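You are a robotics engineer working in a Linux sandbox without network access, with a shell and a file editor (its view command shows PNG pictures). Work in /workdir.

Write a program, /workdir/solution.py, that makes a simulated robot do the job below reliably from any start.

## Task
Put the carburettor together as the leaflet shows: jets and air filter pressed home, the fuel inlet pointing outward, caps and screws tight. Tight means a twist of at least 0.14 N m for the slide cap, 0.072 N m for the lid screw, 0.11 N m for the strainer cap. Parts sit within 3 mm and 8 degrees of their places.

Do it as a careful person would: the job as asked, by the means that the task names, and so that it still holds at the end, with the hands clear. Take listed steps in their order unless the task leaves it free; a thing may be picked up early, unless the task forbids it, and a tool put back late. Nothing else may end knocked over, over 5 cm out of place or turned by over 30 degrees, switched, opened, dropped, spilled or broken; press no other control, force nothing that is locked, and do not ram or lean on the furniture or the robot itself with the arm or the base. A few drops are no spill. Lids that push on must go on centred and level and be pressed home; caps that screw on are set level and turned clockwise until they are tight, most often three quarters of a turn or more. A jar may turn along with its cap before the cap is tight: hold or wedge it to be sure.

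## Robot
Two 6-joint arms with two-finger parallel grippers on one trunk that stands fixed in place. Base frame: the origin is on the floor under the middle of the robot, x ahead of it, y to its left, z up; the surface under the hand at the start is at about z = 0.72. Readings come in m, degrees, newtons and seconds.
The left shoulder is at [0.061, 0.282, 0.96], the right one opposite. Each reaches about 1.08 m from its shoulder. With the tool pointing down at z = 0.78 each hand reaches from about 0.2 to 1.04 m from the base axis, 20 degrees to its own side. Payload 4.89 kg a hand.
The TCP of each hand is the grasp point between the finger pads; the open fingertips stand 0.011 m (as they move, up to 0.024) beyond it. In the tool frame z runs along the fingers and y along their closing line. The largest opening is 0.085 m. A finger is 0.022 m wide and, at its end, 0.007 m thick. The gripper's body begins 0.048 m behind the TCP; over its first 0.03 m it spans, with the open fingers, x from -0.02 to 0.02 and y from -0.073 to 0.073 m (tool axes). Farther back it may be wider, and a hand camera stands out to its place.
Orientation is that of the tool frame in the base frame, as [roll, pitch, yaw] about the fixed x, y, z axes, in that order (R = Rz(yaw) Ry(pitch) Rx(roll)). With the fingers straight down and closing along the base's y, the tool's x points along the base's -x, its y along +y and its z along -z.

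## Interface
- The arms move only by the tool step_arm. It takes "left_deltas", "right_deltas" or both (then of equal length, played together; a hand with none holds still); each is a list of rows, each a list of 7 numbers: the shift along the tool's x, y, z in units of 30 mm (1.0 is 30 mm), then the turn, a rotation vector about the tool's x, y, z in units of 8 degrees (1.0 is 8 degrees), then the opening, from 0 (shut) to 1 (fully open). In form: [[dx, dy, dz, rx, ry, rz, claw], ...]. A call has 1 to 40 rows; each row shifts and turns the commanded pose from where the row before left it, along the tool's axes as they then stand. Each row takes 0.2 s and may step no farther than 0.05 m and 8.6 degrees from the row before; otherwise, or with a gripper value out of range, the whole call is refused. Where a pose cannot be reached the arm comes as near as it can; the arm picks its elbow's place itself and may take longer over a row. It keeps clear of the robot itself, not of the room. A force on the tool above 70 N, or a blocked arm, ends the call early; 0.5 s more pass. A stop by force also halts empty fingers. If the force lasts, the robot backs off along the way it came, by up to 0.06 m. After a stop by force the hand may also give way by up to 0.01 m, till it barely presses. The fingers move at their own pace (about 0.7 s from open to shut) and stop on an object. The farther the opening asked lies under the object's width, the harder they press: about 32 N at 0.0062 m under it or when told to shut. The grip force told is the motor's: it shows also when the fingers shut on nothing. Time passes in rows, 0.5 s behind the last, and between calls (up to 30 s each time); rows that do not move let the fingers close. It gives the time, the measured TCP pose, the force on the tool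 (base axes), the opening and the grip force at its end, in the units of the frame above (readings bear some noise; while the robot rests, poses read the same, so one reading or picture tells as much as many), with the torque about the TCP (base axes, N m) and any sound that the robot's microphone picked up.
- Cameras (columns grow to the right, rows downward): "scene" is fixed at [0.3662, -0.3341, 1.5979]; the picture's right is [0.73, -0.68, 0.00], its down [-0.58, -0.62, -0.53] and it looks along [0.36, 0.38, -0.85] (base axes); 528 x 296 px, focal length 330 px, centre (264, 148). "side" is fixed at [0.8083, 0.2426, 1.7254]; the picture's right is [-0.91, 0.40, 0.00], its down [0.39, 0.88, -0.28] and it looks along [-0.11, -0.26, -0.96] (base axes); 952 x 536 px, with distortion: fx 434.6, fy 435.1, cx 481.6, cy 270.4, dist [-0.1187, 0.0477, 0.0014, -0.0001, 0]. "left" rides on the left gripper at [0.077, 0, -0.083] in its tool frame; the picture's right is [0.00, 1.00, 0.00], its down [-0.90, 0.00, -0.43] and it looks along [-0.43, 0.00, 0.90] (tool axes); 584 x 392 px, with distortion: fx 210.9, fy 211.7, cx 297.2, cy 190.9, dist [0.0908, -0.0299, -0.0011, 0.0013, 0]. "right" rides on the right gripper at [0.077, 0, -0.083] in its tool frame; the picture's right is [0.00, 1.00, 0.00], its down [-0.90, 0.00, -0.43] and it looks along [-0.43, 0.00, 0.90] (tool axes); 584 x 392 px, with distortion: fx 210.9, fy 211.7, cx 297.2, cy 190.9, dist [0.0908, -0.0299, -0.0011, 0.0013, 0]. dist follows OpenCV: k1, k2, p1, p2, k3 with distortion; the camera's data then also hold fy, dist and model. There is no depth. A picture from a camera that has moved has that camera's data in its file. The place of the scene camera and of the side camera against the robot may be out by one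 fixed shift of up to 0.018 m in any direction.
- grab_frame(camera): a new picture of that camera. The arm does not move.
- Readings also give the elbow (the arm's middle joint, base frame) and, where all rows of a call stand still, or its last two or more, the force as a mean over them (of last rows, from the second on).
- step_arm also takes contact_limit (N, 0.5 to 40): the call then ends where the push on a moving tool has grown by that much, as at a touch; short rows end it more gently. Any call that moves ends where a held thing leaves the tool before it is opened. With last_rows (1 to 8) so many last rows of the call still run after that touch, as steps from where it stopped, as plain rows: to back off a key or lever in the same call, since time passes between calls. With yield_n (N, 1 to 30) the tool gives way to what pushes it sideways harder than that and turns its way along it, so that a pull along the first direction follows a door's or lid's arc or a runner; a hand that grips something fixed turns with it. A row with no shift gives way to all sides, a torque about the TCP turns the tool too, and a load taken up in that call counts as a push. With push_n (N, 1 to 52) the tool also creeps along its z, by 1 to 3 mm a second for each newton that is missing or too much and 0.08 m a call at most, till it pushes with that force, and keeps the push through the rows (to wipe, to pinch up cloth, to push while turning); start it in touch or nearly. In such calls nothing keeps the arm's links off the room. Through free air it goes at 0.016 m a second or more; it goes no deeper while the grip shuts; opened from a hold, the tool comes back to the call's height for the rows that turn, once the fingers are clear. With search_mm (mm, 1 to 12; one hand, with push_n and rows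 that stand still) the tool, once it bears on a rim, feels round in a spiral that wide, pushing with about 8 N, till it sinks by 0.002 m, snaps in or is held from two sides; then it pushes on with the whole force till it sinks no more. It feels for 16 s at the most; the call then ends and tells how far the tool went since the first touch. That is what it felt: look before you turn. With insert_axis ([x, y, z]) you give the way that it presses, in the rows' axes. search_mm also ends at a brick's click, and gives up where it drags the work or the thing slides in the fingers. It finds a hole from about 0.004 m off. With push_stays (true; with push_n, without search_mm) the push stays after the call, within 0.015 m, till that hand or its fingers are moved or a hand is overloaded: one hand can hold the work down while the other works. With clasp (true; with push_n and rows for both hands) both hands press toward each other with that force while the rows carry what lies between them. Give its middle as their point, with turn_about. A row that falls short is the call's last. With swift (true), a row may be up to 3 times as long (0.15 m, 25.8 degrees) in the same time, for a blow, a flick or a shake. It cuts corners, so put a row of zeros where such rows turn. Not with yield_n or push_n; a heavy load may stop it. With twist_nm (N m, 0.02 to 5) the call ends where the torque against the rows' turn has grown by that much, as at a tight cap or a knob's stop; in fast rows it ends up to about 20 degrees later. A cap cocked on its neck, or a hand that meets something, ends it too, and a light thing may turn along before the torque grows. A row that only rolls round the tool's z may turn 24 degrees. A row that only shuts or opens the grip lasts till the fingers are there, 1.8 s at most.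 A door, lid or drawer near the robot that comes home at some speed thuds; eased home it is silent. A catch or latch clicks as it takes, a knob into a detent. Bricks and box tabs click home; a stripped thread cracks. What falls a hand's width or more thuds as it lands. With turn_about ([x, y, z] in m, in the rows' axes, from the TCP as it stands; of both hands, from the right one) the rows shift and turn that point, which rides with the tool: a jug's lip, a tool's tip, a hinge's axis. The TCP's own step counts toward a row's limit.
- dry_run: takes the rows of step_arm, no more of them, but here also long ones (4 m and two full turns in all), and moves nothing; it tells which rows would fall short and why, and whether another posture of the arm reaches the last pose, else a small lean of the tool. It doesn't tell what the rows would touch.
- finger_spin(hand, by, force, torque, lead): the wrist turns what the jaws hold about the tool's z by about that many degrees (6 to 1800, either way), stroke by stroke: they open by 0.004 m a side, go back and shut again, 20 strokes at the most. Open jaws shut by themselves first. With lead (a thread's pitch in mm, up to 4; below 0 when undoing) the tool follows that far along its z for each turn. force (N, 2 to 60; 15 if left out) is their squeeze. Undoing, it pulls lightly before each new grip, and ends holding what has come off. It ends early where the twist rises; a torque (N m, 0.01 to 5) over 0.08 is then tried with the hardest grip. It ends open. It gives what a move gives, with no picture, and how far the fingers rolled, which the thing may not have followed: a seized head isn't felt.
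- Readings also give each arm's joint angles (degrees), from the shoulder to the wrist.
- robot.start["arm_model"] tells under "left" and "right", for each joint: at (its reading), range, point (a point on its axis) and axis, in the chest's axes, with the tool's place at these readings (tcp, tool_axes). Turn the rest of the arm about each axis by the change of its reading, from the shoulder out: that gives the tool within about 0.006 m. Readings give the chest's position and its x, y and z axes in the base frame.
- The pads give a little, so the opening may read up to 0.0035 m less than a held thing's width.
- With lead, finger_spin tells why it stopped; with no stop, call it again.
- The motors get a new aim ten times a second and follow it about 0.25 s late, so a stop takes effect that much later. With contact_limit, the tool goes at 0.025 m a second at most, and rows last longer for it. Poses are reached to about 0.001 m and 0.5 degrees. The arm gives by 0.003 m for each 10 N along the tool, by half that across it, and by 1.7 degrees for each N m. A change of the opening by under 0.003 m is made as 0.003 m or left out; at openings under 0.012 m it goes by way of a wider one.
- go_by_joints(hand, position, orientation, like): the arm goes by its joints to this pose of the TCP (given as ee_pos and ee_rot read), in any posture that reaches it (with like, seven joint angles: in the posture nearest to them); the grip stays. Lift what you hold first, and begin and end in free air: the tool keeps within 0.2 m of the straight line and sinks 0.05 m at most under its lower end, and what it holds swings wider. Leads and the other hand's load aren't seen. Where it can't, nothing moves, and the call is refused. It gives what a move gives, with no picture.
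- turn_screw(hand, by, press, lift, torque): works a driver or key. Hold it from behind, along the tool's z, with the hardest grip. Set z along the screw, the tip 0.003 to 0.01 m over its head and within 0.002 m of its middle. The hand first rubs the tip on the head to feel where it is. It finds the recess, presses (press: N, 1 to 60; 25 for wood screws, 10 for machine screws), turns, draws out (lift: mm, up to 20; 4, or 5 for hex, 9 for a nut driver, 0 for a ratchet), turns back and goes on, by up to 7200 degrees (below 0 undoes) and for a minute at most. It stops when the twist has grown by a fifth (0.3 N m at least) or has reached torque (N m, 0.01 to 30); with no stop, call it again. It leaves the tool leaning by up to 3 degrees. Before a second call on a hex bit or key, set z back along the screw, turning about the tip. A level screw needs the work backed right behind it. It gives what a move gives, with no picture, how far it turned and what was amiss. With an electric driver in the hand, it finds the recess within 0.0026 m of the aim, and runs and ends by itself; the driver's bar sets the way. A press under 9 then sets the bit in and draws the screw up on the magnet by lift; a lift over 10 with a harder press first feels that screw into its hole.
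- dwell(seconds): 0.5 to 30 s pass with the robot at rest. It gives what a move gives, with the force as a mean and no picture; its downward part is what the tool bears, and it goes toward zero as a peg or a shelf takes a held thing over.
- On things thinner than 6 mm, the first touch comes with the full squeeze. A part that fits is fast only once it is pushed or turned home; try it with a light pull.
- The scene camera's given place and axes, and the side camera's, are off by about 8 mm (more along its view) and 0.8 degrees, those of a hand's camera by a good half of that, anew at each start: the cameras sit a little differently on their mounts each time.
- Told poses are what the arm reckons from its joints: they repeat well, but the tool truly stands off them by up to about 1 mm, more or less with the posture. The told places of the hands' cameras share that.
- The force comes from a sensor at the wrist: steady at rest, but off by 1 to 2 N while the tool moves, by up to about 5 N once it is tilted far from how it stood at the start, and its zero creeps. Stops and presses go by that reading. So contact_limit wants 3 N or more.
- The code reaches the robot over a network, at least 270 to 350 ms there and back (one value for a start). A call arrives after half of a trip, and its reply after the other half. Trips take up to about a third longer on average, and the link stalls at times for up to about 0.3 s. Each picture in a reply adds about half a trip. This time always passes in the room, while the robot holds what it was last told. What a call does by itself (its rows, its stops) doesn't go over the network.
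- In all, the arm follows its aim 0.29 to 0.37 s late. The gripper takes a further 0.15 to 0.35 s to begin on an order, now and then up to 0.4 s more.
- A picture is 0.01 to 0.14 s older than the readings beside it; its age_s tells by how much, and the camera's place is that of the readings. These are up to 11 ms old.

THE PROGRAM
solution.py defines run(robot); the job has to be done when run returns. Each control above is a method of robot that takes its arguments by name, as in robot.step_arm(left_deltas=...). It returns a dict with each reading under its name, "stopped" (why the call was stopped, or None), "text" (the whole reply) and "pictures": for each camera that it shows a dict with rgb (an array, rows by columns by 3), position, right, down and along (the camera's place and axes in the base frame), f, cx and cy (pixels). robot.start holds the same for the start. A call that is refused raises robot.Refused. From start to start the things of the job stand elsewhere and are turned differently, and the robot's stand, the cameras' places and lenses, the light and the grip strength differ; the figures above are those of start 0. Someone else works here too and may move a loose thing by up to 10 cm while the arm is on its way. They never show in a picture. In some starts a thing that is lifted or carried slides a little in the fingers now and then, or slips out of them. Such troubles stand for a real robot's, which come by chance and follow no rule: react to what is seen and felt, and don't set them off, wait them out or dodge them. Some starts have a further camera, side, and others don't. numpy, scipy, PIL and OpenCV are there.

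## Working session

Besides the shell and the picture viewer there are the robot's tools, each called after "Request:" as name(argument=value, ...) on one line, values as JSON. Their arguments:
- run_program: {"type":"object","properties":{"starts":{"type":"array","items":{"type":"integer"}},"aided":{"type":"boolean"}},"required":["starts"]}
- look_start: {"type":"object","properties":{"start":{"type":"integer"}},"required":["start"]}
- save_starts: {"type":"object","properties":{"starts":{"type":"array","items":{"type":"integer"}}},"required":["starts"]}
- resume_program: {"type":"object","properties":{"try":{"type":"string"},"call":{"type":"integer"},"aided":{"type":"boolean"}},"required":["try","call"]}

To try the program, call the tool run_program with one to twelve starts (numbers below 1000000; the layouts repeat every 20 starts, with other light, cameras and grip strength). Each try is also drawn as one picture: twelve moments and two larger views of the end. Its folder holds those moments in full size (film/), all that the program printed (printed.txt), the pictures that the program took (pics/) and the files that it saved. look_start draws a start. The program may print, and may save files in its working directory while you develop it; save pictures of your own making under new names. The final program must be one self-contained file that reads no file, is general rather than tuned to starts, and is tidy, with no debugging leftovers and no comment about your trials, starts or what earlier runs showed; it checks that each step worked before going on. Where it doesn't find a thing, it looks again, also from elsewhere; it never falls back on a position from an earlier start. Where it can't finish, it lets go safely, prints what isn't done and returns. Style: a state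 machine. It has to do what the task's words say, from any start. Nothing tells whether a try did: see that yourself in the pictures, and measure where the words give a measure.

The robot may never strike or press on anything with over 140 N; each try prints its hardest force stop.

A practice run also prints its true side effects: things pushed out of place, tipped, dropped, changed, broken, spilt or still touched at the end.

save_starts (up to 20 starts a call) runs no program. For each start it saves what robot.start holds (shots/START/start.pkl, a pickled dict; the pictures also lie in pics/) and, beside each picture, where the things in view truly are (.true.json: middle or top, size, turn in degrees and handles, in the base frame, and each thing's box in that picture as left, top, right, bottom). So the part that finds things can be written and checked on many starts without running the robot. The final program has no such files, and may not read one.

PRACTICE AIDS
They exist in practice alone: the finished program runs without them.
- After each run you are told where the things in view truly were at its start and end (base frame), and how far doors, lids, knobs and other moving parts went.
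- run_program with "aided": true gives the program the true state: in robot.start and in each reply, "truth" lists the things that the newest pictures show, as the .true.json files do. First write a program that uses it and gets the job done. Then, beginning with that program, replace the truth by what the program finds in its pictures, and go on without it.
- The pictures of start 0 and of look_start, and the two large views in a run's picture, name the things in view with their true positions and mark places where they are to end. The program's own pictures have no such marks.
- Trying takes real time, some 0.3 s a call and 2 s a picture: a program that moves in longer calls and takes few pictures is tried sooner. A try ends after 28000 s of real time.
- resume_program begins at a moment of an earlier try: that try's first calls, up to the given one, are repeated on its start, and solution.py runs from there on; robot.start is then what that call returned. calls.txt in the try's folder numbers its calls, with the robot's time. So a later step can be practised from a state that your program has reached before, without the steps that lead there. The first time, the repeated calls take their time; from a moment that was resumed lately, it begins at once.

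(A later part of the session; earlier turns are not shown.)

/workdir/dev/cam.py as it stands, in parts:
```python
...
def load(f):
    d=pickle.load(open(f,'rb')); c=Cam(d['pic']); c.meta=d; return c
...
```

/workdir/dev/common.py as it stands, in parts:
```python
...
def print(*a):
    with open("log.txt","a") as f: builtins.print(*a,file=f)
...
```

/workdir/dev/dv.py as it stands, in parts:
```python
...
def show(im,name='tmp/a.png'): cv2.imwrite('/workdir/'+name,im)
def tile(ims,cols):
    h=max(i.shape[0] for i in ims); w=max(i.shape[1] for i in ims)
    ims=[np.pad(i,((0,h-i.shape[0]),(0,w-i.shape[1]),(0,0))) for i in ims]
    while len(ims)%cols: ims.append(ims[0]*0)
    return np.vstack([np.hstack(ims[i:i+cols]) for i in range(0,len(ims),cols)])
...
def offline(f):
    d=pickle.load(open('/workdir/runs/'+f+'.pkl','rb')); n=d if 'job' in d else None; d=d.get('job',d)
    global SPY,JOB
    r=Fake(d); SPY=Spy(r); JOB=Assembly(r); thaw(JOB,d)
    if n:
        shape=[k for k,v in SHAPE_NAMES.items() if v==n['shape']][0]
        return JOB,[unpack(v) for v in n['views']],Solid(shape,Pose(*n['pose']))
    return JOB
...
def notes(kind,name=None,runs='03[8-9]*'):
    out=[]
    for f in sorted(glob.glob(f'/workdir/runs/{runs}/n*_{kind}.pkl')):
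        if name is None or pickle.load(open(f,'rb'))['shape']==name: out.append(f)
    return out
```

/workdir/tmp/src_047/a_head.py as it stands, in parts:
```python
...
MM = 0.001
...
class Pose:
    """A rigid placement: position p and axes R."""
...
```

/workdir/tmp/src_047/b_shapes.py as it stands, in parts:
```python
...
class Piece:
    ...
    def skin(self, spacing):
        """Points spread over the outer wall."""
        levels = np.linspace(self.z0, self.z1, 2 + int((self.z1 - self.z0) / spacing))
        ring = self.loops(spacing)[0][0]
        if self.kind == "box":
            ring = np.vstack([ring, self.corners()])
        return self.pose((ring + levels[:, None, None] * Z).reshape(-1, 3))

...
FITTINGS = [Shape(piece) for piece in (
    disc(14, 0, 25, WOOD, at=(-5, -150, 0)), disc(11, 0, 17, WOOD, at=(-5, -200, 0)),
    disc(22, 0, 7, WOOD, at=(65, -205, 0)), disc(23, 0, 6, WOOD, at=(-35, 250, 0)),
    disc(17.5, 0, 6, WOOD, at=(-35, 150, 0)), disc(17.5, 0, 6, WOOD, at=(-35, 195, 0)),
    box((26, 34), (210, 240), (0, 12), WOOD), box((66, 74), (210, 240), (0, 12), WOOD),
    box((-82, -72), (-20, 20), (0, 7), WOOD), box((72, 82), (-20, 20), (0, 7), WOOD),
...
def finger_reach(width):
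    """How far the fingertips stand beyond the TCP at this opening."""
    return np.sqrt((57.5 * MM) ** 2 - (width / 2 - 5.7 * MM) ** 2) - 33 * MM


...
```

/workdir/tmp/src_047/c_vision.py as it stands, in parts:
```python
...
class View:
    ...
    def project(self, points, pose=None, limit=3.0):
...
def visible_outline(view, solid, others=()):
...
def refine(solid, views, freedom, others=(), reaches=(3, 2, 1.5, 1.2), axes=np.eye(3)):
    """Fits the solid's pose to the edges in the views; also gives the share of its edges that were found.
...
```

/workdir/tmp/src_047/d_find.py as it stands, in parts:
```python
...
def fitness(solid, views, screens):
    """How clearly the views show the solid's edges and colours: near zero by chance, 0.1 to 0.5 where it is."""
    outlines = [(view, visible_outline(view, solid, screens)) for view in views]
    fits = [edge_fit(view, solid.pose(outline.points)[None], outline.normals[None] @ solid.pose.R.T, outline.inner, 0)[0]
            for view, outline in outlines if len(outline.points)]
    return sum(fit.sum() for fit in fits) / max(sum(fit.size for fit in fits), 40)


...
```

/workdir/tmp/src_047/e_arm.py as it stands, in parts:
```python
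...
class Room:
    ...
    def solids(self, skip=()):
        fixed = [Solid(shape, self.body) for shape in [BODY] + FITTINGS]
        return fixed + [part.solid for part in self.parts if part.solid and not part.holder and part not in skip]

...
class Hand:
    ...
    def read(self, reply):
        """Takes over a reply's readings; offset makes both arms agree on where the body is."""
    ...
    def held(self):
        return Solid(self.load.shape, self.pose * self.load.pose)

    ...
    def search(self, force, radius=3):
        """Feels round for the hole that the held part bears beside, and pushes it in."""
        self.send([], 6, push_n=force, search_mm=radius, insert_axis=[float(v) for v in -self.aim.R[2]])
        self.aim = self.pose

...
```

```bash
cd /workdir && cat > tmp/hs.py <<'E'
import glob,re,numpy as np
for f in sorted(glob.glob('runs/04[3-7]_start*/log.txt')):
    cur=''
    for l in open(f):
        m=re.match(r'(\d+) (\w+) (.*?)  t=',l)
        if m: cur=m.group(3)
        m=re.search(r'(\d+): (held|passing) (\d) ([\d.]+) \[(.*?)\]mm \[(.*?)\]deg',l)
        if m:
            s=np.array(m.group(5).split(),float); r=np.array(m.group(6).split(),float)
            if np.linalg.norm(s)>3 or (np.linalg.norm(r[:2])>3 and m.group(2)=='held'): print(f[5:-8],cur,l.strip())
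E
python3 tmp/hs.py; ls runs/04[3-7]*/n*_held.pkl | wc -l;  ls runs/04[3-7]*/n*_passing.pkl | wc -l
```

```text
043_start60 near lid screw 539: passing 2 0.62 [ 0.1 -3.2  1. ]mm [-0.  -0.1  0.1]deg  | err [-0.4 -1.9 -0.7] tilt 40/33
043_start60 screwdriver 711: held 2 0.65 [-1.1  1.4 -2.9]mm [ 0.8  0.4 -0.1]deg  | err [ 2.8  3.2 -2.5] tilt 1/87
043_start60 screwdriver 770: passing 2 0.68 [-6.   1.9  0.2]mm [ 0.1  1.2 -1.3]deg  | err [-0.5  2.7 -4.7] tilt 45/42
043_start65 screwdriver 778: held 2 0.68 [-3.2  2.2 -1.5]mm [1.1 1.1 0. ]deg  | err [ 2.8  2.6 -1.8] tilt 2/86
043_start65 screwdriver 807: held 2 0.60 [-1.   3.3  1.6]mm [ 0.8  0.  -0.2]deg  | err [ 2.4  2.7 -0.2] tilt 1/87
043_start65 screwdriver 833: passing 2 0.59 [-7.4  0.7 -1.6]mm [ 0.2  1.3 -1.6]deg  | err [-1.9  2.9 -2.5] tilt 45/42
043_start66 screwdriver 740: passing 2 0.66 [-3.1  1.7  0.1]mm [ 0.1  0.7 -0.7]deg  | err [-0.1  2.8 -3.2] tilt 45/42
043_start66 strainer 789: held 2 0.51 [-8.3 -8.8 -4.6]mm [ 0. -0.  0.]deg  | err [-8.1 -8.6 -3.5] tilt 0/1
043_start66 strainer 796: held 2 0.55 [-3.  -3.7 -0.2]mm [ 0. -0. -0.]deg  | err [-11.1 -12.1  -4.5] tilt 0/1
043_start67 screwdriver 712: passing 2 0.68 [-0.1  2.8 -1.1]mm [ 1.7  0.3 -0.3]deg  | err [ 2.3  4.  -2.7] tilt 42/45
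043_start67 screwdriver 792: passing 2 0.63 [-3.9  1.1  0. ]mm [ 0.1  0.9 -1. ]deg  | err [ 0.4  2.2 -0.6] tilt 45/42
043_start69 float 430: held 2 0.68 [1.  0.3 1.1]mm [ 2.3 -2.   0.1]deg  | err [ 0.4 -1.   0.5] tilt 3/1
043_start72 idle jet 330: held 2 0.80 [ 0.  -1.7  2.5]mm [-2.4  0.1 -0. ]deg  | err [-1.  -0.3 -0.6] tilt 3/1
043_start72 screwdriver 684: passing 2 0.78 [ 1.9 -2.3  1.1]mm [-0.7 -0.4  0.3]deg  | err [-0.2  1.3 -2.9] tilt 48/39
043_start72 screwdriver 719: held 2 0.64 [ 2.9 -3.5 -1.5]mm [-0.9 -1.1  0.1]deg  | err [ 1.5  1.9 -0.8] tilt 1/86
043_start72 screwdriver 736: held 2 0.58 [-17.8  18.6   2.6]mm [ 5.7  5.7 -0.1]deg  | err [2.  5.8 0.9] tilt 8/84
043_start72 screwdriver 781: passing 2 0.74 [ 3.  -2.1 -2.5]mm [-0.1 -0.5  0.7]deg  | err [-0.7  2.8 -3.4] tilt 45/41
043_start72 screwdriver 882: held 2 0.67 [-0.9  2.2  2.4]mm [ 0.6  0.1 -0.1]deg  | err [1.5 2.9 0.3] tilt 0/87
043_start72 screwdriver 900: held 2 0.66 [-0.9  0.3 -4.1]mm [0.3 0.3 0. ]deg  | err [ 1.1  1.7 -0.6] tilt 1/86
043_start72 screwdriver 929: passing 2 0.72 [-0.4 -2.1 -4. ]mm [ 0.2 -0.1 -0. ]deg  | err [-1.5  2.3 -2.4] tilt 44/43
043_start72 strainer cap 1055: held 2 0.72 [-0.5 -0.2 -5.7]mm [ 0.   0.1 -0. ]deg  | err [-0.5  0.1 -2.3] tilt 0/1
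043_start73 screwdriver 786: held 2 0.56 [-2.2  2.4  1. ]mm [ 0.6  0.4 -0. ]deg  | err [2.4 2.9 0.4] tilt 1/87
043_start73 screwdriver 816: passing 2 0.62 [-3.4  0.6 -1.1]mm [ 0.2  1.2 -1.3]deg  | err [-0.3  2.6 -3.7] tilt 44/43
043_start75 screwdriver 771: held 2 0.71 [-0.4 -0.2 -3.4]mm [-0.   0.1  0. ]deg  | err [ 3.   2.2 -1.2] tilt 0/87
043_start75 screwdriver 801: held 2 0.67 [-1.1  3.5  0. ]mm [ 1.   0.1 -0.1]deg  | err [ 3.1  2.4 -1.5] tilt 1/87
043_start75 screwdriver 829: passing 2 0.59 [-1.8 -7.  -6.2]mm [ 0.   0.2 -0.2]deg  | err [ 0.6  2.6 -5. ] tilt 45/41
043_start76 screwdriver 774: passing 2 0.63 [-3.3 -2.1 -2.6]mm [ 0.   0.6 -0.7]deg  | err [-0.8  2.7 -1.5] tilt 45/42
043_start76 strainer cap 885: held 2 0.72 [ 1.  -1.6  0.7]mm [-3.8 -3.9  0. ]deg  | err [ 0.5  0.2 -0.6] tilt 5/0
044_start110 screwdriver 811: passing 2 0.62 [-4.4  0.8  0.1]mm [ 0.   1.  -1.1]deg
044_start111 screwdriver 829: held 3 0.58 [ -0.2   0.8 -11.4]mm [ 0.1  0.1 -0. ]deg
044_start111 screwdriver 869: passing 2 0.69 [-2.4 -2.2 -3.3]mm [ 0.1  0.9 -0.9]deg
044_start112 screwdriver 727: held 3 0.61 [-1.6  2.9  1. ]mm [ 0.9  0.2 -0.1]deg
044_start112 screwdriver 759: passing 2 0.63 [-4.  -0.4 -2. ]mm [ 0.3  1.  -1.2]deg
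044_start113 screwdriver 793: held 3 0.61 [-1.3  3.4  0.5]mm [ 1.1  0.4 -0.1]deg
044_start113 screwdriver 824: passing 2 0.69 [-5.5 -3.3 -3.9]mm [ 0.1  1.2 -1.4]deg
044_start113 strainer 873: held 2 0.80 [-2.9  1.3 -0.6]mm [-0. -0. -0.]deg
044_start114 float 415: held 2 0.62 [-1.3  1.   2.6]mm [-1.1 -1.2  0. ]deg
044_start114 screwdriver 739: passing 2 0.74 [-0.2  4.2 -3.5]mm [ 2. -0. -0.]deg
044_start114 screwdriver 813: passing 2 0.49 [-5.8  1.5  0. ]mm [-0.   1.7 -1.7]deg
044_start115 screwdriver 775: held 3 0.51 [-2.   3.2 -1.3]mm [ 1.   0.8 -0. ]deg
044_start115 screwdriver 807: passing 2 0.71 [-3.4  0.9 -1. ]mm [ 0.1  0.7 -0.8]deg
044_start116 screwdriver 788: passing 2 0.69 [-3.9 -1.6 -3.5]mm [ 0.3  0.8 -1. ]deg
044_start117 float 408: held 2 0.61 [ 1.4 -1.5  2.3]mm [-1.7 -1.7 -0. ]deg
044_start117 screwdriver 700: held 3 0.69 [-1.7  2.6  0.1]mm [ 0.7  0.3 -0.1]deg
044_start117 screwdriver 765: passing 2 0.63 [-3.9  0.3 -1.4]mm [ 0.2  1.  -1.1]deg
044_start117 strainer cap 900: passing 2 0.83 [ 1.6 -0.8 -3.1]mm [-0.  -0.4 -0.2]deg
044_start117 strainer cap 919: held 2 0.73 [-0.  -0.6 -0.5]mm [-0.  -7.1 -0.1]deg
044_start117 strainer cap 926: held 2 0.78 [-1.4  0.  -0.4]mm [ 3.  11.4 -0. ]deg
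044_start117 strainer cap 933: held 2 0.67 [1.5 1.4 1.6]mm [  0.  -10.7   0. ]deg
044_start118 screwdriver 822: held 3 0.56 [-2.   2.7 -3.8]mm [ 0.7  0.4 -0. ]deg
044_start118 screwdriver 842: held 3 0.52 [-0.  -0.  -6.6]mm [-0.1  0.2  0. ]deg
044_start118 screwdriver 882: passing 2 0.77 [-2.7  0.  -2.5]mm [ 0.2  0.3 -0.4]deg
044_start119 screwdriver 696: passing 2 0.74 [-0.2  3.5 -1.9]mm [ 1.7  0.2 -0.3]deg
044_start119 screwdriver 714: held 3 0.65 [-2.5  4.1 -2. ]mm [ 1.  1. -0.]deg
045_start100 throttle slide 129: held 2 0.60 [-0.6  3.4 -2.7]mm [-1.9  1.5 -0. ]deg
045_start100 spring 397: held 3 0.59 [ 2.2  5.7 -3.1]mm [-0.1  0.   0. ]deg
045_start101 far lid screw 836: held 3 0.61 [-1.8 -0.2 -2.7]mm [ 0.  -0.1 -0. ]deg
045_start101 screwdriver 893: held 3 0.62 [ 2.6 -1.6 -0.9]mm [ 0.1 -0.6  0. ]deg
045_start101 screwdriver 1022: held 3 0.59 [ 0.1 -3.5 -1.1]mm [-0.3  0.2 -0. ]deg
045_start101 screwdriver 1048: passing 2 0.47 [-8.5 -1.8 -2.4]mm [-0.1  1.6 -1.6]deg
045_start101 strainer cap 1133: held 2 0.89 [-0.8 -0.2 -1.6]mm [2.9 3.  0. ]deg
045_start102 idle jet 320: passing 2 0.69 [-0.3 -3.3  0.9]mm [-0.   0.1 -0.1]deg
045_start102 float 376: held 2 0.57 [ 1.9 -1.   2.1]mm [-1.1 -1.2  0. ]deg
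045_start102 screwdriver 683: held 3 0.67 [-2.1  4.   0.9]mm [ 1.   0.4 -0.1]deg
045_start102 screwdriver 749: passing 2 0.65 [-5.4  0.5 -1.2]mm [ 0.3  1.  -1.3]deg
045_start103 main jet 250: passing 2 0.95 [ 0.8 -3.6 -2. ]mm [-0.  -0.2  0.2]deg
045_start103 idle jet 337: passing 2 0.92 [ 0.6 -2.8 -1.6]mm [ 0.2 -0.1  0.1]deg
045_start103 far lid screw 662: held 2 0.71 [ 0.6 -1.  -2.8]mm [-0. -0.  0.]deg
045_start103 screwdriver 726: held 3 0.66 [-3.2  2.2 -0. ]mm [ 1.2  1.1 -0. ]deg
045_start104 screwdriver 772: held 3 0.58 [ 0.4  1.9 -4.2]mm [ 0.3 -0.2  0. ]deg
045_start104 screwdriver 805: passing 2 0.70 [-5.  -9.9 -9.2]mm [ 0.1  1.1 -1.2]deg
045_start104 air filter 972: held 2 0.55 [-1.5 -1.1 -3.3]mm [-0.9 -0.   0. ]deg
045_start105 idle jet 358: passing 2 0.73 [-0.2 -3.  -1.1]mm [-0.  -0.1  0.1]deg
045_start105 near lid screw 571: passing 2 0.67 [-0.1 -1.5  2.7]mm [-0.   0.1  0.1]deg
045_start105 screwdriver 834: held 3 0.68 [-2.5  3.3  0.1]mm [ 1.2  0.7 -0.1]deg
045_start105 screwdriver 900: passing 2 0.62 [-6.9 -4.2 -4.6]mm [ 0.1  1.3 -1.4]deg
045_start106 float 378: held 2 0.61 [2.  0.2 2.4]mm [0.5 0.4 0. ]deg
045_start106 screwdriver 739: held 3 0.69 [-1.3  3.8 -0.9]mm [ 0.6  0.4 -0. ]deg
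045_start106 screwdriver 770: held 3 0.61 [ -0.9   0.7 -14.2]mm [ 0.2 -0.  -0. ]deg
045_start106 screwdriver 810: passing 2 0.69 [-3.1 -3.8 -5.4]mm [ 0.3 -0.4  0.3]deg
045_start107 main jet 276: passing 2 0.86 [ 0.3 -2.5 -2.1]mm [ 0.5 -0.2  0.2]deg
045_start107 far lid screw 662: held 2 0.72 [ 1.4  0.1 -2.8]mm [-0. -0.  0.]deg
045_start107 screwdriver 789: passing 2 0.65 [-3.2  0.4 -0. ]mm [ 0.2  0.6 -0.7]deg
045_start108 screwdriver 1414: held 3 0.65 [-2.6  5.1 -0.3]mm [ 1.   0.6 -0. ]deg
045_start109 far lid screw 772: held 2 0.80 [ 0.2  0.3 -3.2]mm [-0. -0.  0.]deg
045_start109 screwdriver 836: held 3 0.55 [ 1.3 -2.8  1.6]mm [-0.6 -0.7  0. ]deg
045_start109 screwdriver 855: held 3 0.60 [-2.   1.6 -7.2]mm [ 1.   0.7 -0. ]deg
045_start109 screwdriver 922: passing 2 0.62 [-2.7  1.5 -0.4]mm [ 0.2  0.6 -0.6]deg
046_start112 lid 148: held 3 0.53 [-1.4 -2.1 -2.5]mm [ 0.6 -0.4 -1. ]deg  | err [-1.1 -0.7  0.1] tilt 1/0
046_start118 float 25: passing 2 0.61 [-0.8  3.5  1.1]mm [-0.  -0.5  0.8]deg  | err [-0.2  2.7 -0.1] tilt 60/60
046_start118 float 87: held 2 0.60 [-0.3  0.3 -4. ]mm [ 0.3  0.2 -0. ]deg  | err [-0.3  1.1 -1.5] tilt 0/2
047_start121 main jet 262: passing 2 0.87 [-0.1 -2.9 -2. ]mm [-0.1 -0.   0.1]deg
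047_start121 screwdriver 799: passing 2 0.61 [-5.8  0.7 -0.3]mm [ 0.   1.1 -1.1]deg
047_start121 strainer cap 883: held 2 0.78 [ 0.9 -1.7 -3.2]mm [ 0. -0. -0.]deg
047_start122 idle jet 318: passing 2 0.83 [-0.  -3.4  1.6]mm [-1.2 -0.  -0.1]deg
047_start122 float 394: held 2 0.60 [ 2.1 -1.4  1.5]mm [-2.5 -2.5  0. ]deg
047_start122 screwdriver 756: held 3 0.43 [ -2.3   1.6 -14.7]mm [0.  0.4 0. ]deg
047_start122 screwdriver 785: held 3 0.54 [ 3.7 -3.1 -2.5]mm [-1.1 -1.4  0.1]deg
047_start122 screwdriver 809: held 3 0.62 [ 2.7 -1.3  0.5]mm [-0.5 -0.8  0.1]deg
047_start122 screwdriver 849: passing 2 0.64 [ 9.1 -3.5 -3.7]mm [ 0.4 -2.3  2.7]deg
047_start122 screwdriver 915: held 3 0.52 [-0.9  1.6  2.9]mm [0.1 0.4 0. ]deg
047_start122 strainer cap 1058: held 2 0.58 [-1.   0.1 -3. ]mm [ 0. -0.  0.]deg
047_start123 screwdriver 753: held 3 0.62 [-2.1  3.7 -1.3]mm [ 1.   0.9 -0.1]deg
047_start123 screwdriver 786: held 3 0.55 [ -1.5   2.9 -14.6]mm [ 0.4 -0.  -0.1]deg
047_start123 screwdriver 825: passing 2 0.72 [-3.6  0.5 -1.4]mm [ 0.3  0.7 -1. ]deg
047_start124 screwdriver 770: held 3 0.62 [-1.5  3.8  0.6]mm [ 1.3  0.5 -0.1]deg
047_start124 screwdriver 799: passing 2 0.72 [-3.3  1.6 -1.7]mm [ 0.4  0.7 -0.9]deg
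047_start125 screwdriver 729: held 3 0.64 [-1.1  4.1 -0.1]mm [ 0.9  0.4 -0.1]deg
047_start125 screwdriver 794: passing 2 0.64 [-1.9  2.5  1.2]mm [ 0.1  0.6 -0.6]deg
047_start126 float 387: held 2 0.66 [ 2.1 -1.1  2.5]mm [-0.2 -0.2 -0. ]deg
047_start126 gasket 420: held 2 0.66 [ 3.  -1.3  0.1]mm [-0.1 -0.8 -0.3]deg
047_start126 screwdriver 703: passing 2 0.74 [ 1.2 -3.1  1.2]mm [ 0.1 -0.1  0.1]deg
047_start126 screwdriver 726: held 3 0.65 [-1.5  2.7  0.3]mm [ 0.7  0.4 -0.1]deg
047_start127 float 390: held 2 0.66 [ 2.1 -1.   2. ]mm [-1.9 -1.8 -0. ]deg
047_start127 lid 489: held 2 0.69 [ 2.4 -2.1 -0.8]mm [-1.2 -1.5 -0.8]deg
047_start127 screwdriver 712: held 3 0.64 [-1.1  2.8 -0.1]mm [ 0.7  0.4 -0.1]deg
047_start127 screwdriver 749: held 3 0.58 [-1.7  1.9 -5.4]mm [ 0.7  0.4 -0. ]deg
047_start127 screwdriver 781: passing 2 0.74 [-2.6 -3.3 -4.9]mm [ 0.1 -0.  -0.1]deg
047_start127 strainer 821: held 2 0.57 [-0.6 -0.6 -6.8]mm [-0. -0.  0.]deg
047_start127 strainer 827: held 2 0.50 [ 0.7  0.5 -9.4]mm [0. 0. 0.]deg
047_start127 strainer 833: held 2 0.66 [ -2.8   2.7 -18.4]mm [-0.  0.  0.]deg
047_start128 screwdriver 800: passing 2 0.68 [-5.4  1.7  0.5]mm [ 0.1  1.  -1.2]deg
047_start129 spring 149: held 2 0.51 [-1.5  1.9  2.7]mm [-0.  -0.1 -0. ]deg
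047_start129 far lid screw 642: passing 2 0.59 [-0.2 -2.   2.4]mm [-0.  0.  0.]deg
047_start129 screwdriver 764: held 3 0.52 [-0.7  2.9 -1.4]mm [ 0.9  0.2 -0.1]deg
047_start129 screwdriver 795: passing 2 0.77 [-3.2  0.9 -0.1]mm [ 0.2  0.5 -0.7]deg
047_start129 strainer 843: held 2 0.66 [-0.6 -0.5 -2. ]mm [ 3.5  3.4 -0.1]deg
602
262
```

```bash
cd /workdir && sed -n 140,218p src/f_parts.py && cat > tmp/trk4.py <<'E'
exec(open('dev/dv.py').read())
def case(f):
    name=f[len('/workdir/runs/'):-4]
    job,views,seen=offline(name)
    hand=job.part.holder
    hand.pose=Pose(*pickle.load(open(f,'rb'))['job']['hands'][hand.side]['pose'])
    screens=[hand.fingers]+([s for s in job.room.solids() if s.shape not in FITTINGS] if 'held' in f else [])
    return name,job,hand,views,screens,seen
if __name__=='__main__':
  for f in notes('held','fuel strainer','04[3-7]*'):
    name,job,hand,views,screens,seen=case(f)
    h0,s0=refine(hand.held,views,np.r_[MM,MM,MM,np.radians([.3,.4,1])],screens,(2,1.5,1.2,1.2),hand.pose.R)
    n=[len(visible_outline(v,hand.held,screens).points) for v in views]
    inside=finger_reach(hand.width)-hand.load.skin[:,2].min()
    print(name,n,f"in {inside*1e3:.1f} prior fit {fitness(h0,views,screens):.2f} sh {s0:.2f} mv {((h0.middle-hand.held.middle)*1e3).round(1)} | seen {fitness(seen,views,screens):.2f} {((seen.middle-hand.held.middle)*1e3).round(1)}",[round(fitness(h0,[v],screens),2) for v in views],flush=True)
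E
time python3 tmp/trk4.py
```

```text
def sunk(grip, room, deepest):
    """Pushes a grip along the fingers as far as the ground allows, and tells how far that is."""
    fingers = np.vstack([gripper(width).skin for width in (grip.width, grip.width + 10 * MM)])
    fingers = fingers[fingers[:, 2] > 0]
    depth = min(deepest, (room.headroom(grip.pose(fingers)) - 0.3 * MM) / -grip.pose.axis[2])
    grip.pose, grip.grounded = grip.pose.shifted(depth * grip.pose.axis), depth < deepest
    return depth


def stem_grips(part, solid, room):
    """Grips across a lying part that leave its head free for the other hand."""
    height, width = part.stem
    axis = solid.pose.axis
    for axes, lean, pitch in crosswise(axis, (0, 8, -8, 16, -16, 26, -26), (0, 8, -8, 16, -16, 26, -26, 38, -38)):
        rise = -dot(axis, axes[:, 2])
        if abs(rise) < 0.3:
            edge = solid.pose((height - 12 * MM * max(rise, 0) - 3 * MM * abs(rise)) * Z)
            grip = Grip(PASSING, tips_at(edge - PAD * np.sign(dot(axis, axes[:, 0])) * axes[:, 0], axes, width), width)
            depth = sunk(grip, room, width / 3 + 3 * MM)
            depth = min(depth, depth - 6 * MM * rise)
            grip.cost = (abs(lean) + abs(pitch)) / 16 + 3 * abs(rise) + 2 * max(2 - depth / MM, 0)
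            if depth > 0.9 * MM:
                yield grip


def rough_grips(part, solid, room):
    """Any grips that will do to lift a part out of an awkward place: roughly across it, or from end to end."""
    axis, skin = solid.pose.axis, solid.skin
    yaws = np.r_[bearing_of(axis) + np.arange(0, 360, 12), bearing_of(room.body.R[:, 0]) + np.arange(0, 360, 90)]
    for yaw, lean, pitch in itertools.product(yaws, (0, 12, -12, 24, -24), (0, 15, -15, 30, -30)):
        axes = down(yaw) @ turn(X, lean) @ turn(Y, pitch)
        skew = np.degrees(np.arcsin(min(abs(dot(axes[:, 1], axis)), 1)))
        if skew > 28 and (skew < 64 or part.shape.reach > 0.03):
            continue
        point = solid.pose(part.belly * Z) if skew < 45 else solid.middle
        x, y, z = ((skin - point) @ axes).T
        for shift in np.linspace(-7.5 * MM, 7.5 * MM, 5 if lean else 13):
            span = y[(np.abs(x - shift) < PAD) & (z < 5 * MM)]
            if len(span) and np.ptp(span) < 0.07:
                grip = Grip(ROUGH, tips_at(point + axes @ (shift, (span.min() + span.max()) / 2, 0), axes, np.ptp(span)),
                            np.ptp(span), (abs(lean) + abs(pitch)) / 16 + min(skew, 102 - skew) / 10 + abs(shift) / (5 * MM))
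                if sunk(grip, room, 5 * MM) > 1.5 * MM:
                    yield grip


def lies_between(grip, solid):
    """Whether the pads would close on the part at the expected width and on nothing wider."""
    x, y, z = grip.pose.local(solid.skin).T
    between = (np.abs(x) < PAD) & (z < finger_reach(grip.width))
    return between.any() and np.abs(y[between]).max() < grip.width / 2 + 2.2 * MM


def best_grip(hand, part, grips):
    """The grip with the most room around it, and how wide to open for it; None if there is no room.

    After setbacks the choice is left more and more to chance, so that a grip that failed is not repeated,
    and a rough grip may graze what stands beside the part.
    """
    @functools.cache
    def checker(width, grounded):
        return hand.checker([part], width, floor=not grounded)

    best, best_merit = None, -np.inf
    for cost, grip in sorted(((grip.cost + RANDOM.uniform(0, 0.7 * part.setbacks), grip) for grip in grips),
                             key=lambda option: option[0]):
        if best_merit >= 8 - cost:
            break
        if not lies_between(grip, part.solid):
            continue
        crowding = 3 * max(0.5 - checker(grip.width, grip.grounded)(grip.pose) / MM, 0)
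        for slack in (12 * MM, 8 * MM, 5 * MM):
            opening = min(grip.width + slack, FULL_OPENING)
            spare = min(checker(opening, grip.grounded)(grip.pose * Pose(-back * Z)) for back in (0, 0.015, 0.04))
            merit = min(spare / MM, 5) + slack / (4 * MM) - cost - crowding
            if spare > (0.6 - 0.5 * min(part.setbacks, 5) * (grip.purpose == ROUGH)) * MM and merit > best_merit:
                best, best_merit, grip.opening = grip, merit, opening
            if spare > 5 * MM or spare < -5 * MM:
                break
    return best
043_start60/n0818_held [85, 46] in 7.0 prior fit 0.20 sh 0.74 mv [-0.6  0.3 -0.7] | seen 0.21 [-0.3  0.6 -2.8] [np.float64(0.22), np.float64(0.16)]
043_start65/n0883_held [87, 45] in 7.0 prior fit 0.10 sh 0.60 mv [-0.4 -0.1 -0.6] | seen 0.23 [-1.5  1.3 -0.4] [np.float64(0.08), np.float64(0.12)]
043_start66/n0789_held [85, 44] in 7.0 prior fit 0.10 sh 0.63 mv [ 0.2 -0.2 -0.2] | seen 0.13 [-8.3 -8.9 -4.6] [np.float64(0.12), np.float64(0.08)]
043_start66/n0796_held [82, 49] in 2.3 prior fit 0.02 sh 0.47 mv [-0.2  0.2 -0.3] | seen 0.06 [-3.  -3.7 -0.2] [np.float64(0.01), np.float64(0.04)]
043_start66/n0987_held [88, 44] in 7.0 prior fit 0.15 sh 0.69 mv [0.1 0.1 0.3] | seen 0.17 [ 0.3  0.8 -0.9] [np.float64(0.17), np.float64(0.1)]
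043_start67/n0839_held [89, 43] in 7.0 prior fit 0.10 sh 0.58 mv [-0.2  0.6 -0.3] | seen 0.17 [-0.9  1.4 -0.7] [np.float64(0.06), np.float64(0.18)]
043_start72/n1013_held [86, 44] in 7.0 prior fit 0.09 sh 0.63 mv [-0.4  0.2 -0.2] | seen 0.14 [-1.5 -1.1 -1.5] [np.float64(0.08), np.float64(0.1)]
043_start73/n0862_held [88, 68] in 7.0 prior fit 0.23 sh 0.77 mv [-0.7  0.7  0.5] | seen 0.26 [-0.8  1.8 -0.1] [np.float64(0.12), np.float64(0.38)]
043_start75/n0878_held [89, 46] in 7.0 prior fit 0.03 sh 0.50 mv [ 0.5  0.3 -0.1] | seen 0.19 [ 1.8 -0.8 -1.4] [np.float64(0.06), np.float64(0.0)]
043_start76/n0845_held [86, 68] in 7.0 prior fit 0.12 sh 0.61 mv [-0.6  0.1  0.3] | seen 0.22 [-0.6  0.2 -1.8] [np.float64(0.12), np.float64(0.13)]
044_start110/n0876_held [89, 45] in 7.0 prior fit 0.15 sh 0.56 mv [-0.9  0.2 -0.2] | seen 0.14 [-1.  -0.9 -0.1] [np.float64(0.14), np.float64(0.16)]
044_start111/n0915_held [86, 45] in 7.0 prior fit 0.12 sh 0.66 mv [ 0.5 -0.4 -0.1] | seen 0.18 [ 2.1 -0.6 -1.6] [np.float64(0.16), np.float64(0.03)]
044_start112/n1196_held [89, 47, 91] in 6.0 prior fit 0.09 sh 0.58 mv [-0.2 -0.2 -0.9] | seen 0.10 [-0.6 -0.6 -1.2] [np.float64(0.18), np.float64(0.04), np.float64(0.02)]
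044_start113/n0873_held [87, 67] in 7.0 prior fit 0.01 sh 0.51 mv [-0.8 -0.2  0.2] | seen 0.26 [-2.9  1.4 -0.6] [np.float64(0.02), np.float64(0.01)]
044_start114/n0857_held [87, 45] in 7.0 prior fit 0.08 sh 0.60 mv [-0.6 -0.1  0. ] | seen 0.20 [-2.1  1.6 -0.4] [np.float64(0.06), np.float64(0.11)]
044_start115/n0855_held [89, 43] in 7.0 prior fit 0.18 sh 0.68 mv [-0.5 -0.2 -0.3] | seen 0.18 [-0.5 -0.2 -0.3] [np.float64(0.15), np.float64(0.24)]
044_start116/n0859_held [87, 44] in 7.0 prior fit 0.11 sh 0.40 mv [-0.2 -0.3 -0.4] | seen 0.23 [-1.2 -0.1 -0.6] [np.float64(0.05), np.float64(0.2)]
044_start117/n0858_held [92, 44] in 7.0 prior fit 0.16 sh 0.66 mv [-0.2 -0.  -1. ] | seen 0.16 [-0.2 -0.  -1. ] [np.float64(0.12), np.float64(0.23)]
044_start118/n0926_held [88, 43] in 7.0 prior fit 0.06 sh 0.57 mv [-0.   0.4 -0.4] | seen 0.21 [-1.4  1.5 -1. ] [np.float64(0.03), np.float64(0.11)]
044_start119/n0828_held [85, 65] in 7.0 prior fit 0.12 sh 0.75 mv [ 0.2 -0.4  0. ] | seen 0.12 [ 0.2 -0.4  0. ] [np.float64(0.1), np.float64(0.15)]
045_start101/n1095_held [87, 47] in 7.0 prior fit 0.24 sh 0.75 mv [-0.7 -0.3 -0.6] | seen 0.24 [-0.7 -0.3 -0.6] [np.float64(0.16), np.float64(0.37)]
045_start102/n0797_held [86, 45] in 7.0 prior fit 0.10 sh 0.61 mv [ 0.6 -0.   0.4] | seen 0.23 [ 2.1 -1.3 -1.3] [np.float64(0.14), np.float64(0.03)]
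045_start103/n0833_held [86, 45] in 7.0 prior fit 0.09 sh 0.55 mv [-0.2 -0.5 -0.5] | seen 0.20 [-0.  -1.1 -2. ] [np.float64(0.07), np.float64(0.12)]
045_start104/n0851_held [88, 45] in 7.0 prior fit 0.07 sh 0.50 mv [ 0.6 -0.7 -0.5] | seen 0.16 [ 1.7 -1.5 -0.7] [np.float64(0.08), np.float64(0.07)]
045_start105/n0948_held [86, 42] in 7.0 prior fit 0.08 sh 0.60 mv [ 0.4 -0.2 -0. ] | seen 0.21 [ 2.1 -1.3 -0.7] [np.float64(0.1), np.float64(0.06)]
045_start106/n0855_held [88, 45] in 7.0 prior fit 0.13 sh 0.51 mv [ 0.8 -0.6 -0.4] | seen 0.18 [ 1.7  0.2 -2.4] [np.float64(0.2), np.float64(0.02)]
045_start107/n0838_held [88, 44] in 7.0 prior fit 0.24 sh 0.78 mv [-0.8  0.5  0.2] | seen 0.24 [-0.8  0.5  0.2] [np.float64(0.16), np.float64(0.38)]
045_start108/n1529_held [90, 43] in 7.0 prior fit 0.10 sh 0.47 mv [ 0.2 -0.2  0.3] | seen 0.16 [ 1.7 -0.  -0.6] [np.float64(0.09), np.float64(0.12)]
045_start109/n0972_held [87, 45] in 7.0 prior fit 0.15 sh 0.54 mv [ 0.5  0.5 -0.3] | seen 0.19 [ 0.7  0.4 -1.8] [np.float64(0.04), np.float64(0.32)]
047_start120/n0796_held [92, 44] in 7.0 prior fit 0.12 sh 0.65 mv [-0.1 -0.5  0.2] | seen 0.20 [ 0.7  1.  -2.5] [np.float64(0.15), np.float64(0.05)]
047_start121/n0848_held [88, 44] in 7.0 prior fit 0.08 sh 0.45 mv [ 0.1 -0.1 -0.5] | seen 0.21 [-1.2  0.4 -1. ] [np.float64(0.06), np.float64(0.12)]
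047_start122/n0992_held [87, 47] in 7.0 prior fit 0.08 sh 0.53 mv [ 0.8 -0.5 -0.3] | seen 0.14 [ 1.3 -1.   1.3] [np.float64(0.04), np.float64(0.14)]
047_start123/n0875_held [87, 46] in 7.0 prior fit 0.14 sh 0.50 mv [-0.1 -0.1 -0.3] | seen 0.12 [ 1.3  0.6 -1. ] [np.float64(0.12), np.float64(0.18)]
047_start124/n0844_held [85, 46] in 7.0 prior fit 0.10 sh 0.54 mv [-0.5 -0.2 -0.3] | seen 0.24 [-1.8  0.7 -0.9] [np.float64(0.11), np.float64(0.07)]
047_start125/n0840_held [91, 44] in 7.0 prior fit 0.20 sh 0.61 mv [ 0.8 -0.4 -0.5] | seen 0.21 [ 1.4  0.1 -0.8] [np.float64(0.18), np.float64(0.22)]
047_start126/n0834_held [90, 44] in 7.0 prior fit 0.09 sh 0.67 mv [ 0.  -0.6 -0.5] | seen 0.09 [ 0.  -0.6 -0.5] [np.float64(0.11), np.float64(0.05)]
047_start127/n0821_held [95, 44] in 7.0 prior fit 0.07 sh 0.54 mv [0.1 0.1 0.4] | seen 0.18 [-0.6 -0.6 -6.8] [np.float64(0.06), np.float64(0.08)]
047_start127/n0827_held [83, 55] in 0.2 prior fit 0.00 sh 0.54 mv [ 0.6  0.8 -0.2] | seen 0.13 [ 0.8  0.5 -9.4] [np.float64(0.02), np.float64(-0.03)]
047_start127/n0833_held [91, 106] in -9.3 prior fit 0.04 sh 0.57 mv [ 0.2  0.3 -0.7] | seen 0.24 [ -2.8   2.7 -18.4] [np.float64(0.09), np.float64(0.01)]
047_start128/n0874_held [88, 45] in 7.0 prior fit 0.12 sh 0.58 mv [-0.9  0.3 -0.4] | seen 0.14 [ 0.4  0.8 -1.2] [np.float64(0.17), np.float64(0.04)]
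047_start129/n0843_held [85, 68] in 7.0 prior fit 0.15 sh 0.58 mv [-0.3 -0.6 -0.4] | seen 0.26 [ 0.  -1.2 -2.1] [np.float64(0.16), np.float64(0.14)]
real	0m24.305s
user	0m24.042s
sys	0m0.198s
```

```bash
cd /workdir && grep -n "STRAINER\b" src/b_shapes.py; grep -n "def crop" -A22 dev/common.py; grep -h "strainer 8\|strainer 9\|strainer 7" <(python3 - <<'E'
import glob,re
for f in sorted(glob.glob('runs/04[0-3]_start*/log.txt')):
    cur=''
    for l in open(f):
        m=re.match(r'(\d+) (\w+) (.*?)  t=',l)
        if m: cur=m.group(3)
        if cur=='strainer' and ' held ' in l: print(f[5:-8],cur,l.strip())
E
)
cat > tmp/v1.py <<'E'
exec(open('tmp/trk4.py').read().split("if __name__")[0])
ims=[]
for n in ('047_start127/n0821_held','047_start126/n0834_held','045_start105/n0948_held'):
    name,job,hand,views,screens,seen=case('/workdir/runs/'+n+'.pkl')
    for v in views[:2]:
        c=v.project(hand.held.middle); r=45
        x,y=int(c[0]),int(c[1]); im=np.pad(v.rgb,((r,r),(r,r),(0,0)))[y:y+2*r,x:x+2*r]
        im=cv2.resize(im[...,::-1].copy(),None,fx=4,fy=4,interpolation=cv2.INTER_CUBIC)
        ims.append(im.copy())
        for s,col in ((hand.held,(0,255,0)),):
            o=visible_outline(v,s,screens)
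            for p in (v.project(s.pose(o.points))-[x-r,y-r]+0.5)*4-0.5: cv2.circle(im,(int(round(p[0])),int(round(p[1]))),1,col,-1)
        ims.append(im)
show(tile(ims,4))
E
python3 tmp/v1.py
```

```text
207:STRAINER = Shape(disc(12, 0, 2, CREAM, bevel=0.4), disc(11.5, 2, 18, GAUZE), disc(12, 18, 20, CREAM, bevel=0.4))
31:def crop(v,mid,half=0.025,size=200,solid=None,gamma=0.8):
32-    mid=np.array(mid); d=unit(mid-v.pose.p); ex=unit(np.cross(v.pose.R[:,1],d)); ey=np.cross(d,ex); res=2*half/size
33-    t=(np.arange(size)-size/2)*res; px=v.project(mid+t[None,:,None]*ex+t[:,None,None]*ey).astype(np.float32)
34-    im=cv2.remap(v.rgb,px,None,cv2.INTER_CUBIC)[:,:,::-1]; im=(255*(im/255.)**gamma).astype(np.uint8).copy()
35-    if solid is not None:
36-        o=visible_outline(v,solid); r=solid.pose(o.points)-v.pose.p; Q=v.pose.p+r*(dot(mid-v.pose.p,d)/dot(r,d))[:,None]-mid
37-        for x,y,k in zip(Q@ex/res+size/2,Q@ey/res+size/2,o.outer): cv2.circle(im,(int(round(x)),int(round(y))),0,(255,0,255) if k==0 else (0,255,0),-1)
38-    return im
39-def fmt(x):
40-    if isinstance(x,np.ndarray) and x.shape==(6,): return f'{(x[:3]*1e3).round(1)}mm {np.degrees(x[3:]).round(1)}deg'
41-    if isinstance(x,np.ndarray): return str(x.round(2))
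42-    if isinstance(x,(float,np.floating)): return f'{x:.2f}'
43-    return str(x)
44-def note(*a,views=None,solid=None):
45-    tail=''
46-    if solid is not None and SPY.truth.get(SHAPE_NAMES.get(solid.shape)):
47-        t=min(SPY.truth[SHAPE_NAMES[solid.shape]],key=lambda t:length(t['centre']-solid.middle))
48-        tail=f" | err {((solid.middle-t['centre'])*1e3).round(1)} tilt {angle(solid.pose.axis,Z):.0f}/{t['tilt']}"
49-    print(f'   {SPY.n}:',*map(fmt,a),tail)
50-    if views and solid is not None:
51-        name=f'n{SPY.n:04d}_{a[0]}'
52-        cv2.imwrite(name+'.png',np.hstack([crop(v,solid.middle,max(solid.shape.reach*1.4,0.018),220,solid) for v in views]))
53-        pickle.dump(dict(views=[pack(v) for v in views],shape=SHAPE_NAMES.get(solid.shape),pose=(solid.pose.p,solid.pose.R),job=freeze(JOB),truth=SPY.alltruth),open(name+'.pkl','wb'))
040_start32 strainer 798: held 2 0.64 [-0.7  0.3 -1.9]mm [ 0.5 -0.5  0. ]deg  | err [-1.1 -0.  -2.1] tilt 1/0
040_start37 strainer 827: held 2 0.61 [-0.9 -0.4 -1. ]mm [ 0. -0. -0.]deg  | err [-1.1 -0.4  0.6] tilt 0/178
040_start39 strainer 856: held 2 0.65 [-1.  -0.2 -4.2]mm [-0.1  0.  -0. ]deg  | err [-1.   0.7 -4. ] tilt 0/1
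040_start42 strainer 833: held 2 0.72 [-1.7  0.5 -0.6]mm [ 0.1 -0.  -0. ]deg  | err [-0.9  0.2  0.2] tilt 0/0
041_start61 strainer 850: held 2 0.72 [-1.2  0.5 -0.9]mm [-0.3 -0.3 -0. ]deg  | err [ 0.2 -0.  -0.8] tilt 1/1
041_start62 strainer 821: held 2 0.74 [-2.1  0.4 -1.2]mm [ 0.  0. -0.]deg  | err [-0.6 -0.8 -1.3] tilt 0/0
041_start64 strainer 858: held 2 0.66 [ 1.4 -1.1 -0.7]mm [0.1 0.1 0. ]deg  | err [ 0.3 -1.5 -0.5] tilt 0/0
041_start68 strainer 845: held 2 0.74 [ 1.5 -0.5 -1.1]mm [-0.  0. -0.]deg  | err [ 1.4 -0.3 -0.8] tilt 0/1
041_start78 strainer 877: held 2 0.76 [-0.6  0.9 -0.9]mm [0.  0.1 0. ]deg  | err [ 0.6  0.4 -0.7] tilt 0/1
041_start79 strainer 817: held 2 0.59 [-8.7 -8.  -5.7]mm [ 0. -0.  0.]deg  | err [-6.9 -8.4 -4.9] tilt 0/0
041_start79 strainer 828: held 2 0.53 [ -4.1  -4.3 -12. ]mm [ 0. -0. -0.]deg  | err [-11.4 -12.3 -17.2] tilt 0/0
041_start79 strainer 837: held 2 0.63 [ -3.4  -3.  -14.7]mm [ 0. -0.  0.]deg  | err [-14.  -15.9 -32.1] tilt 0/0
041_start79 strainer 929: held 2 0.78 [-0.1  0.8 -0.5]mm [ 0.5 -0.6 -0. ]deg  | err [ 0.8 -0.2 -1.1] tilt 1/2
043_start60 strainer 818: held 2 0.77 [-0.3  0.6 -2.8]mm [-0. -0. -0.]deg  | err [-0.2  0.1 -3. ] tilt 0/0
043_start65 strainer 883: held 2 0.78 [-1.5  1.3 -0.4]mm [-0. -0. -0.]deg  | err [-0.2  0.3  0.5] tilt 0/0
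043_start66 strainer 789: held 2 0.51 [-8.3 -8.8 -4.6]mm [ 0. -0.  0.]deg  | err [-8.1 -8.6 -3.5] tilt 0/1
043_start66 strainer 796: held 2 0.55 [-3.  -3.7 -0.2]mm [ 0. -0. -0.]deg  | err [-11.1 -12.1  -4.5] tilt 0/1
043_start66 strainer 987: held 2 0.78 [ 0.3  0.8 -0.9]mm [-0.  -0.1 -0. ]deg  | err [ 1.   1.7 -2. ] tilt 0/178
043_start67 strainer 839: held 2 0.78 [-0.9  1.4 -0.7]mm [0. 0. 0.]deg  | err [ 0.5  1.3 -0.3] tilt 0/1
043_start73 strainer 862: held 2 0.77 [-0.8  1.8 -0.1]mm [-0.1  0.  -0. ]deg  | err [ 0.3  0.6 -0.8] tilt 0/1
043_start75 strainer 878: held 2 0.72 [ 1.8 -0.8 -1.4]mm [ 0.   0.1 -0. ]deg  | err [-0.5 -0.  -1.8] tilt 0/1
043_start76 strainer 845: held 2 0.65 [-0.6  0.2 -1.8]mm [-0.   0.1  0. ]deg  | err [-0.1  0.8 -1. ] tilt 0/1
```

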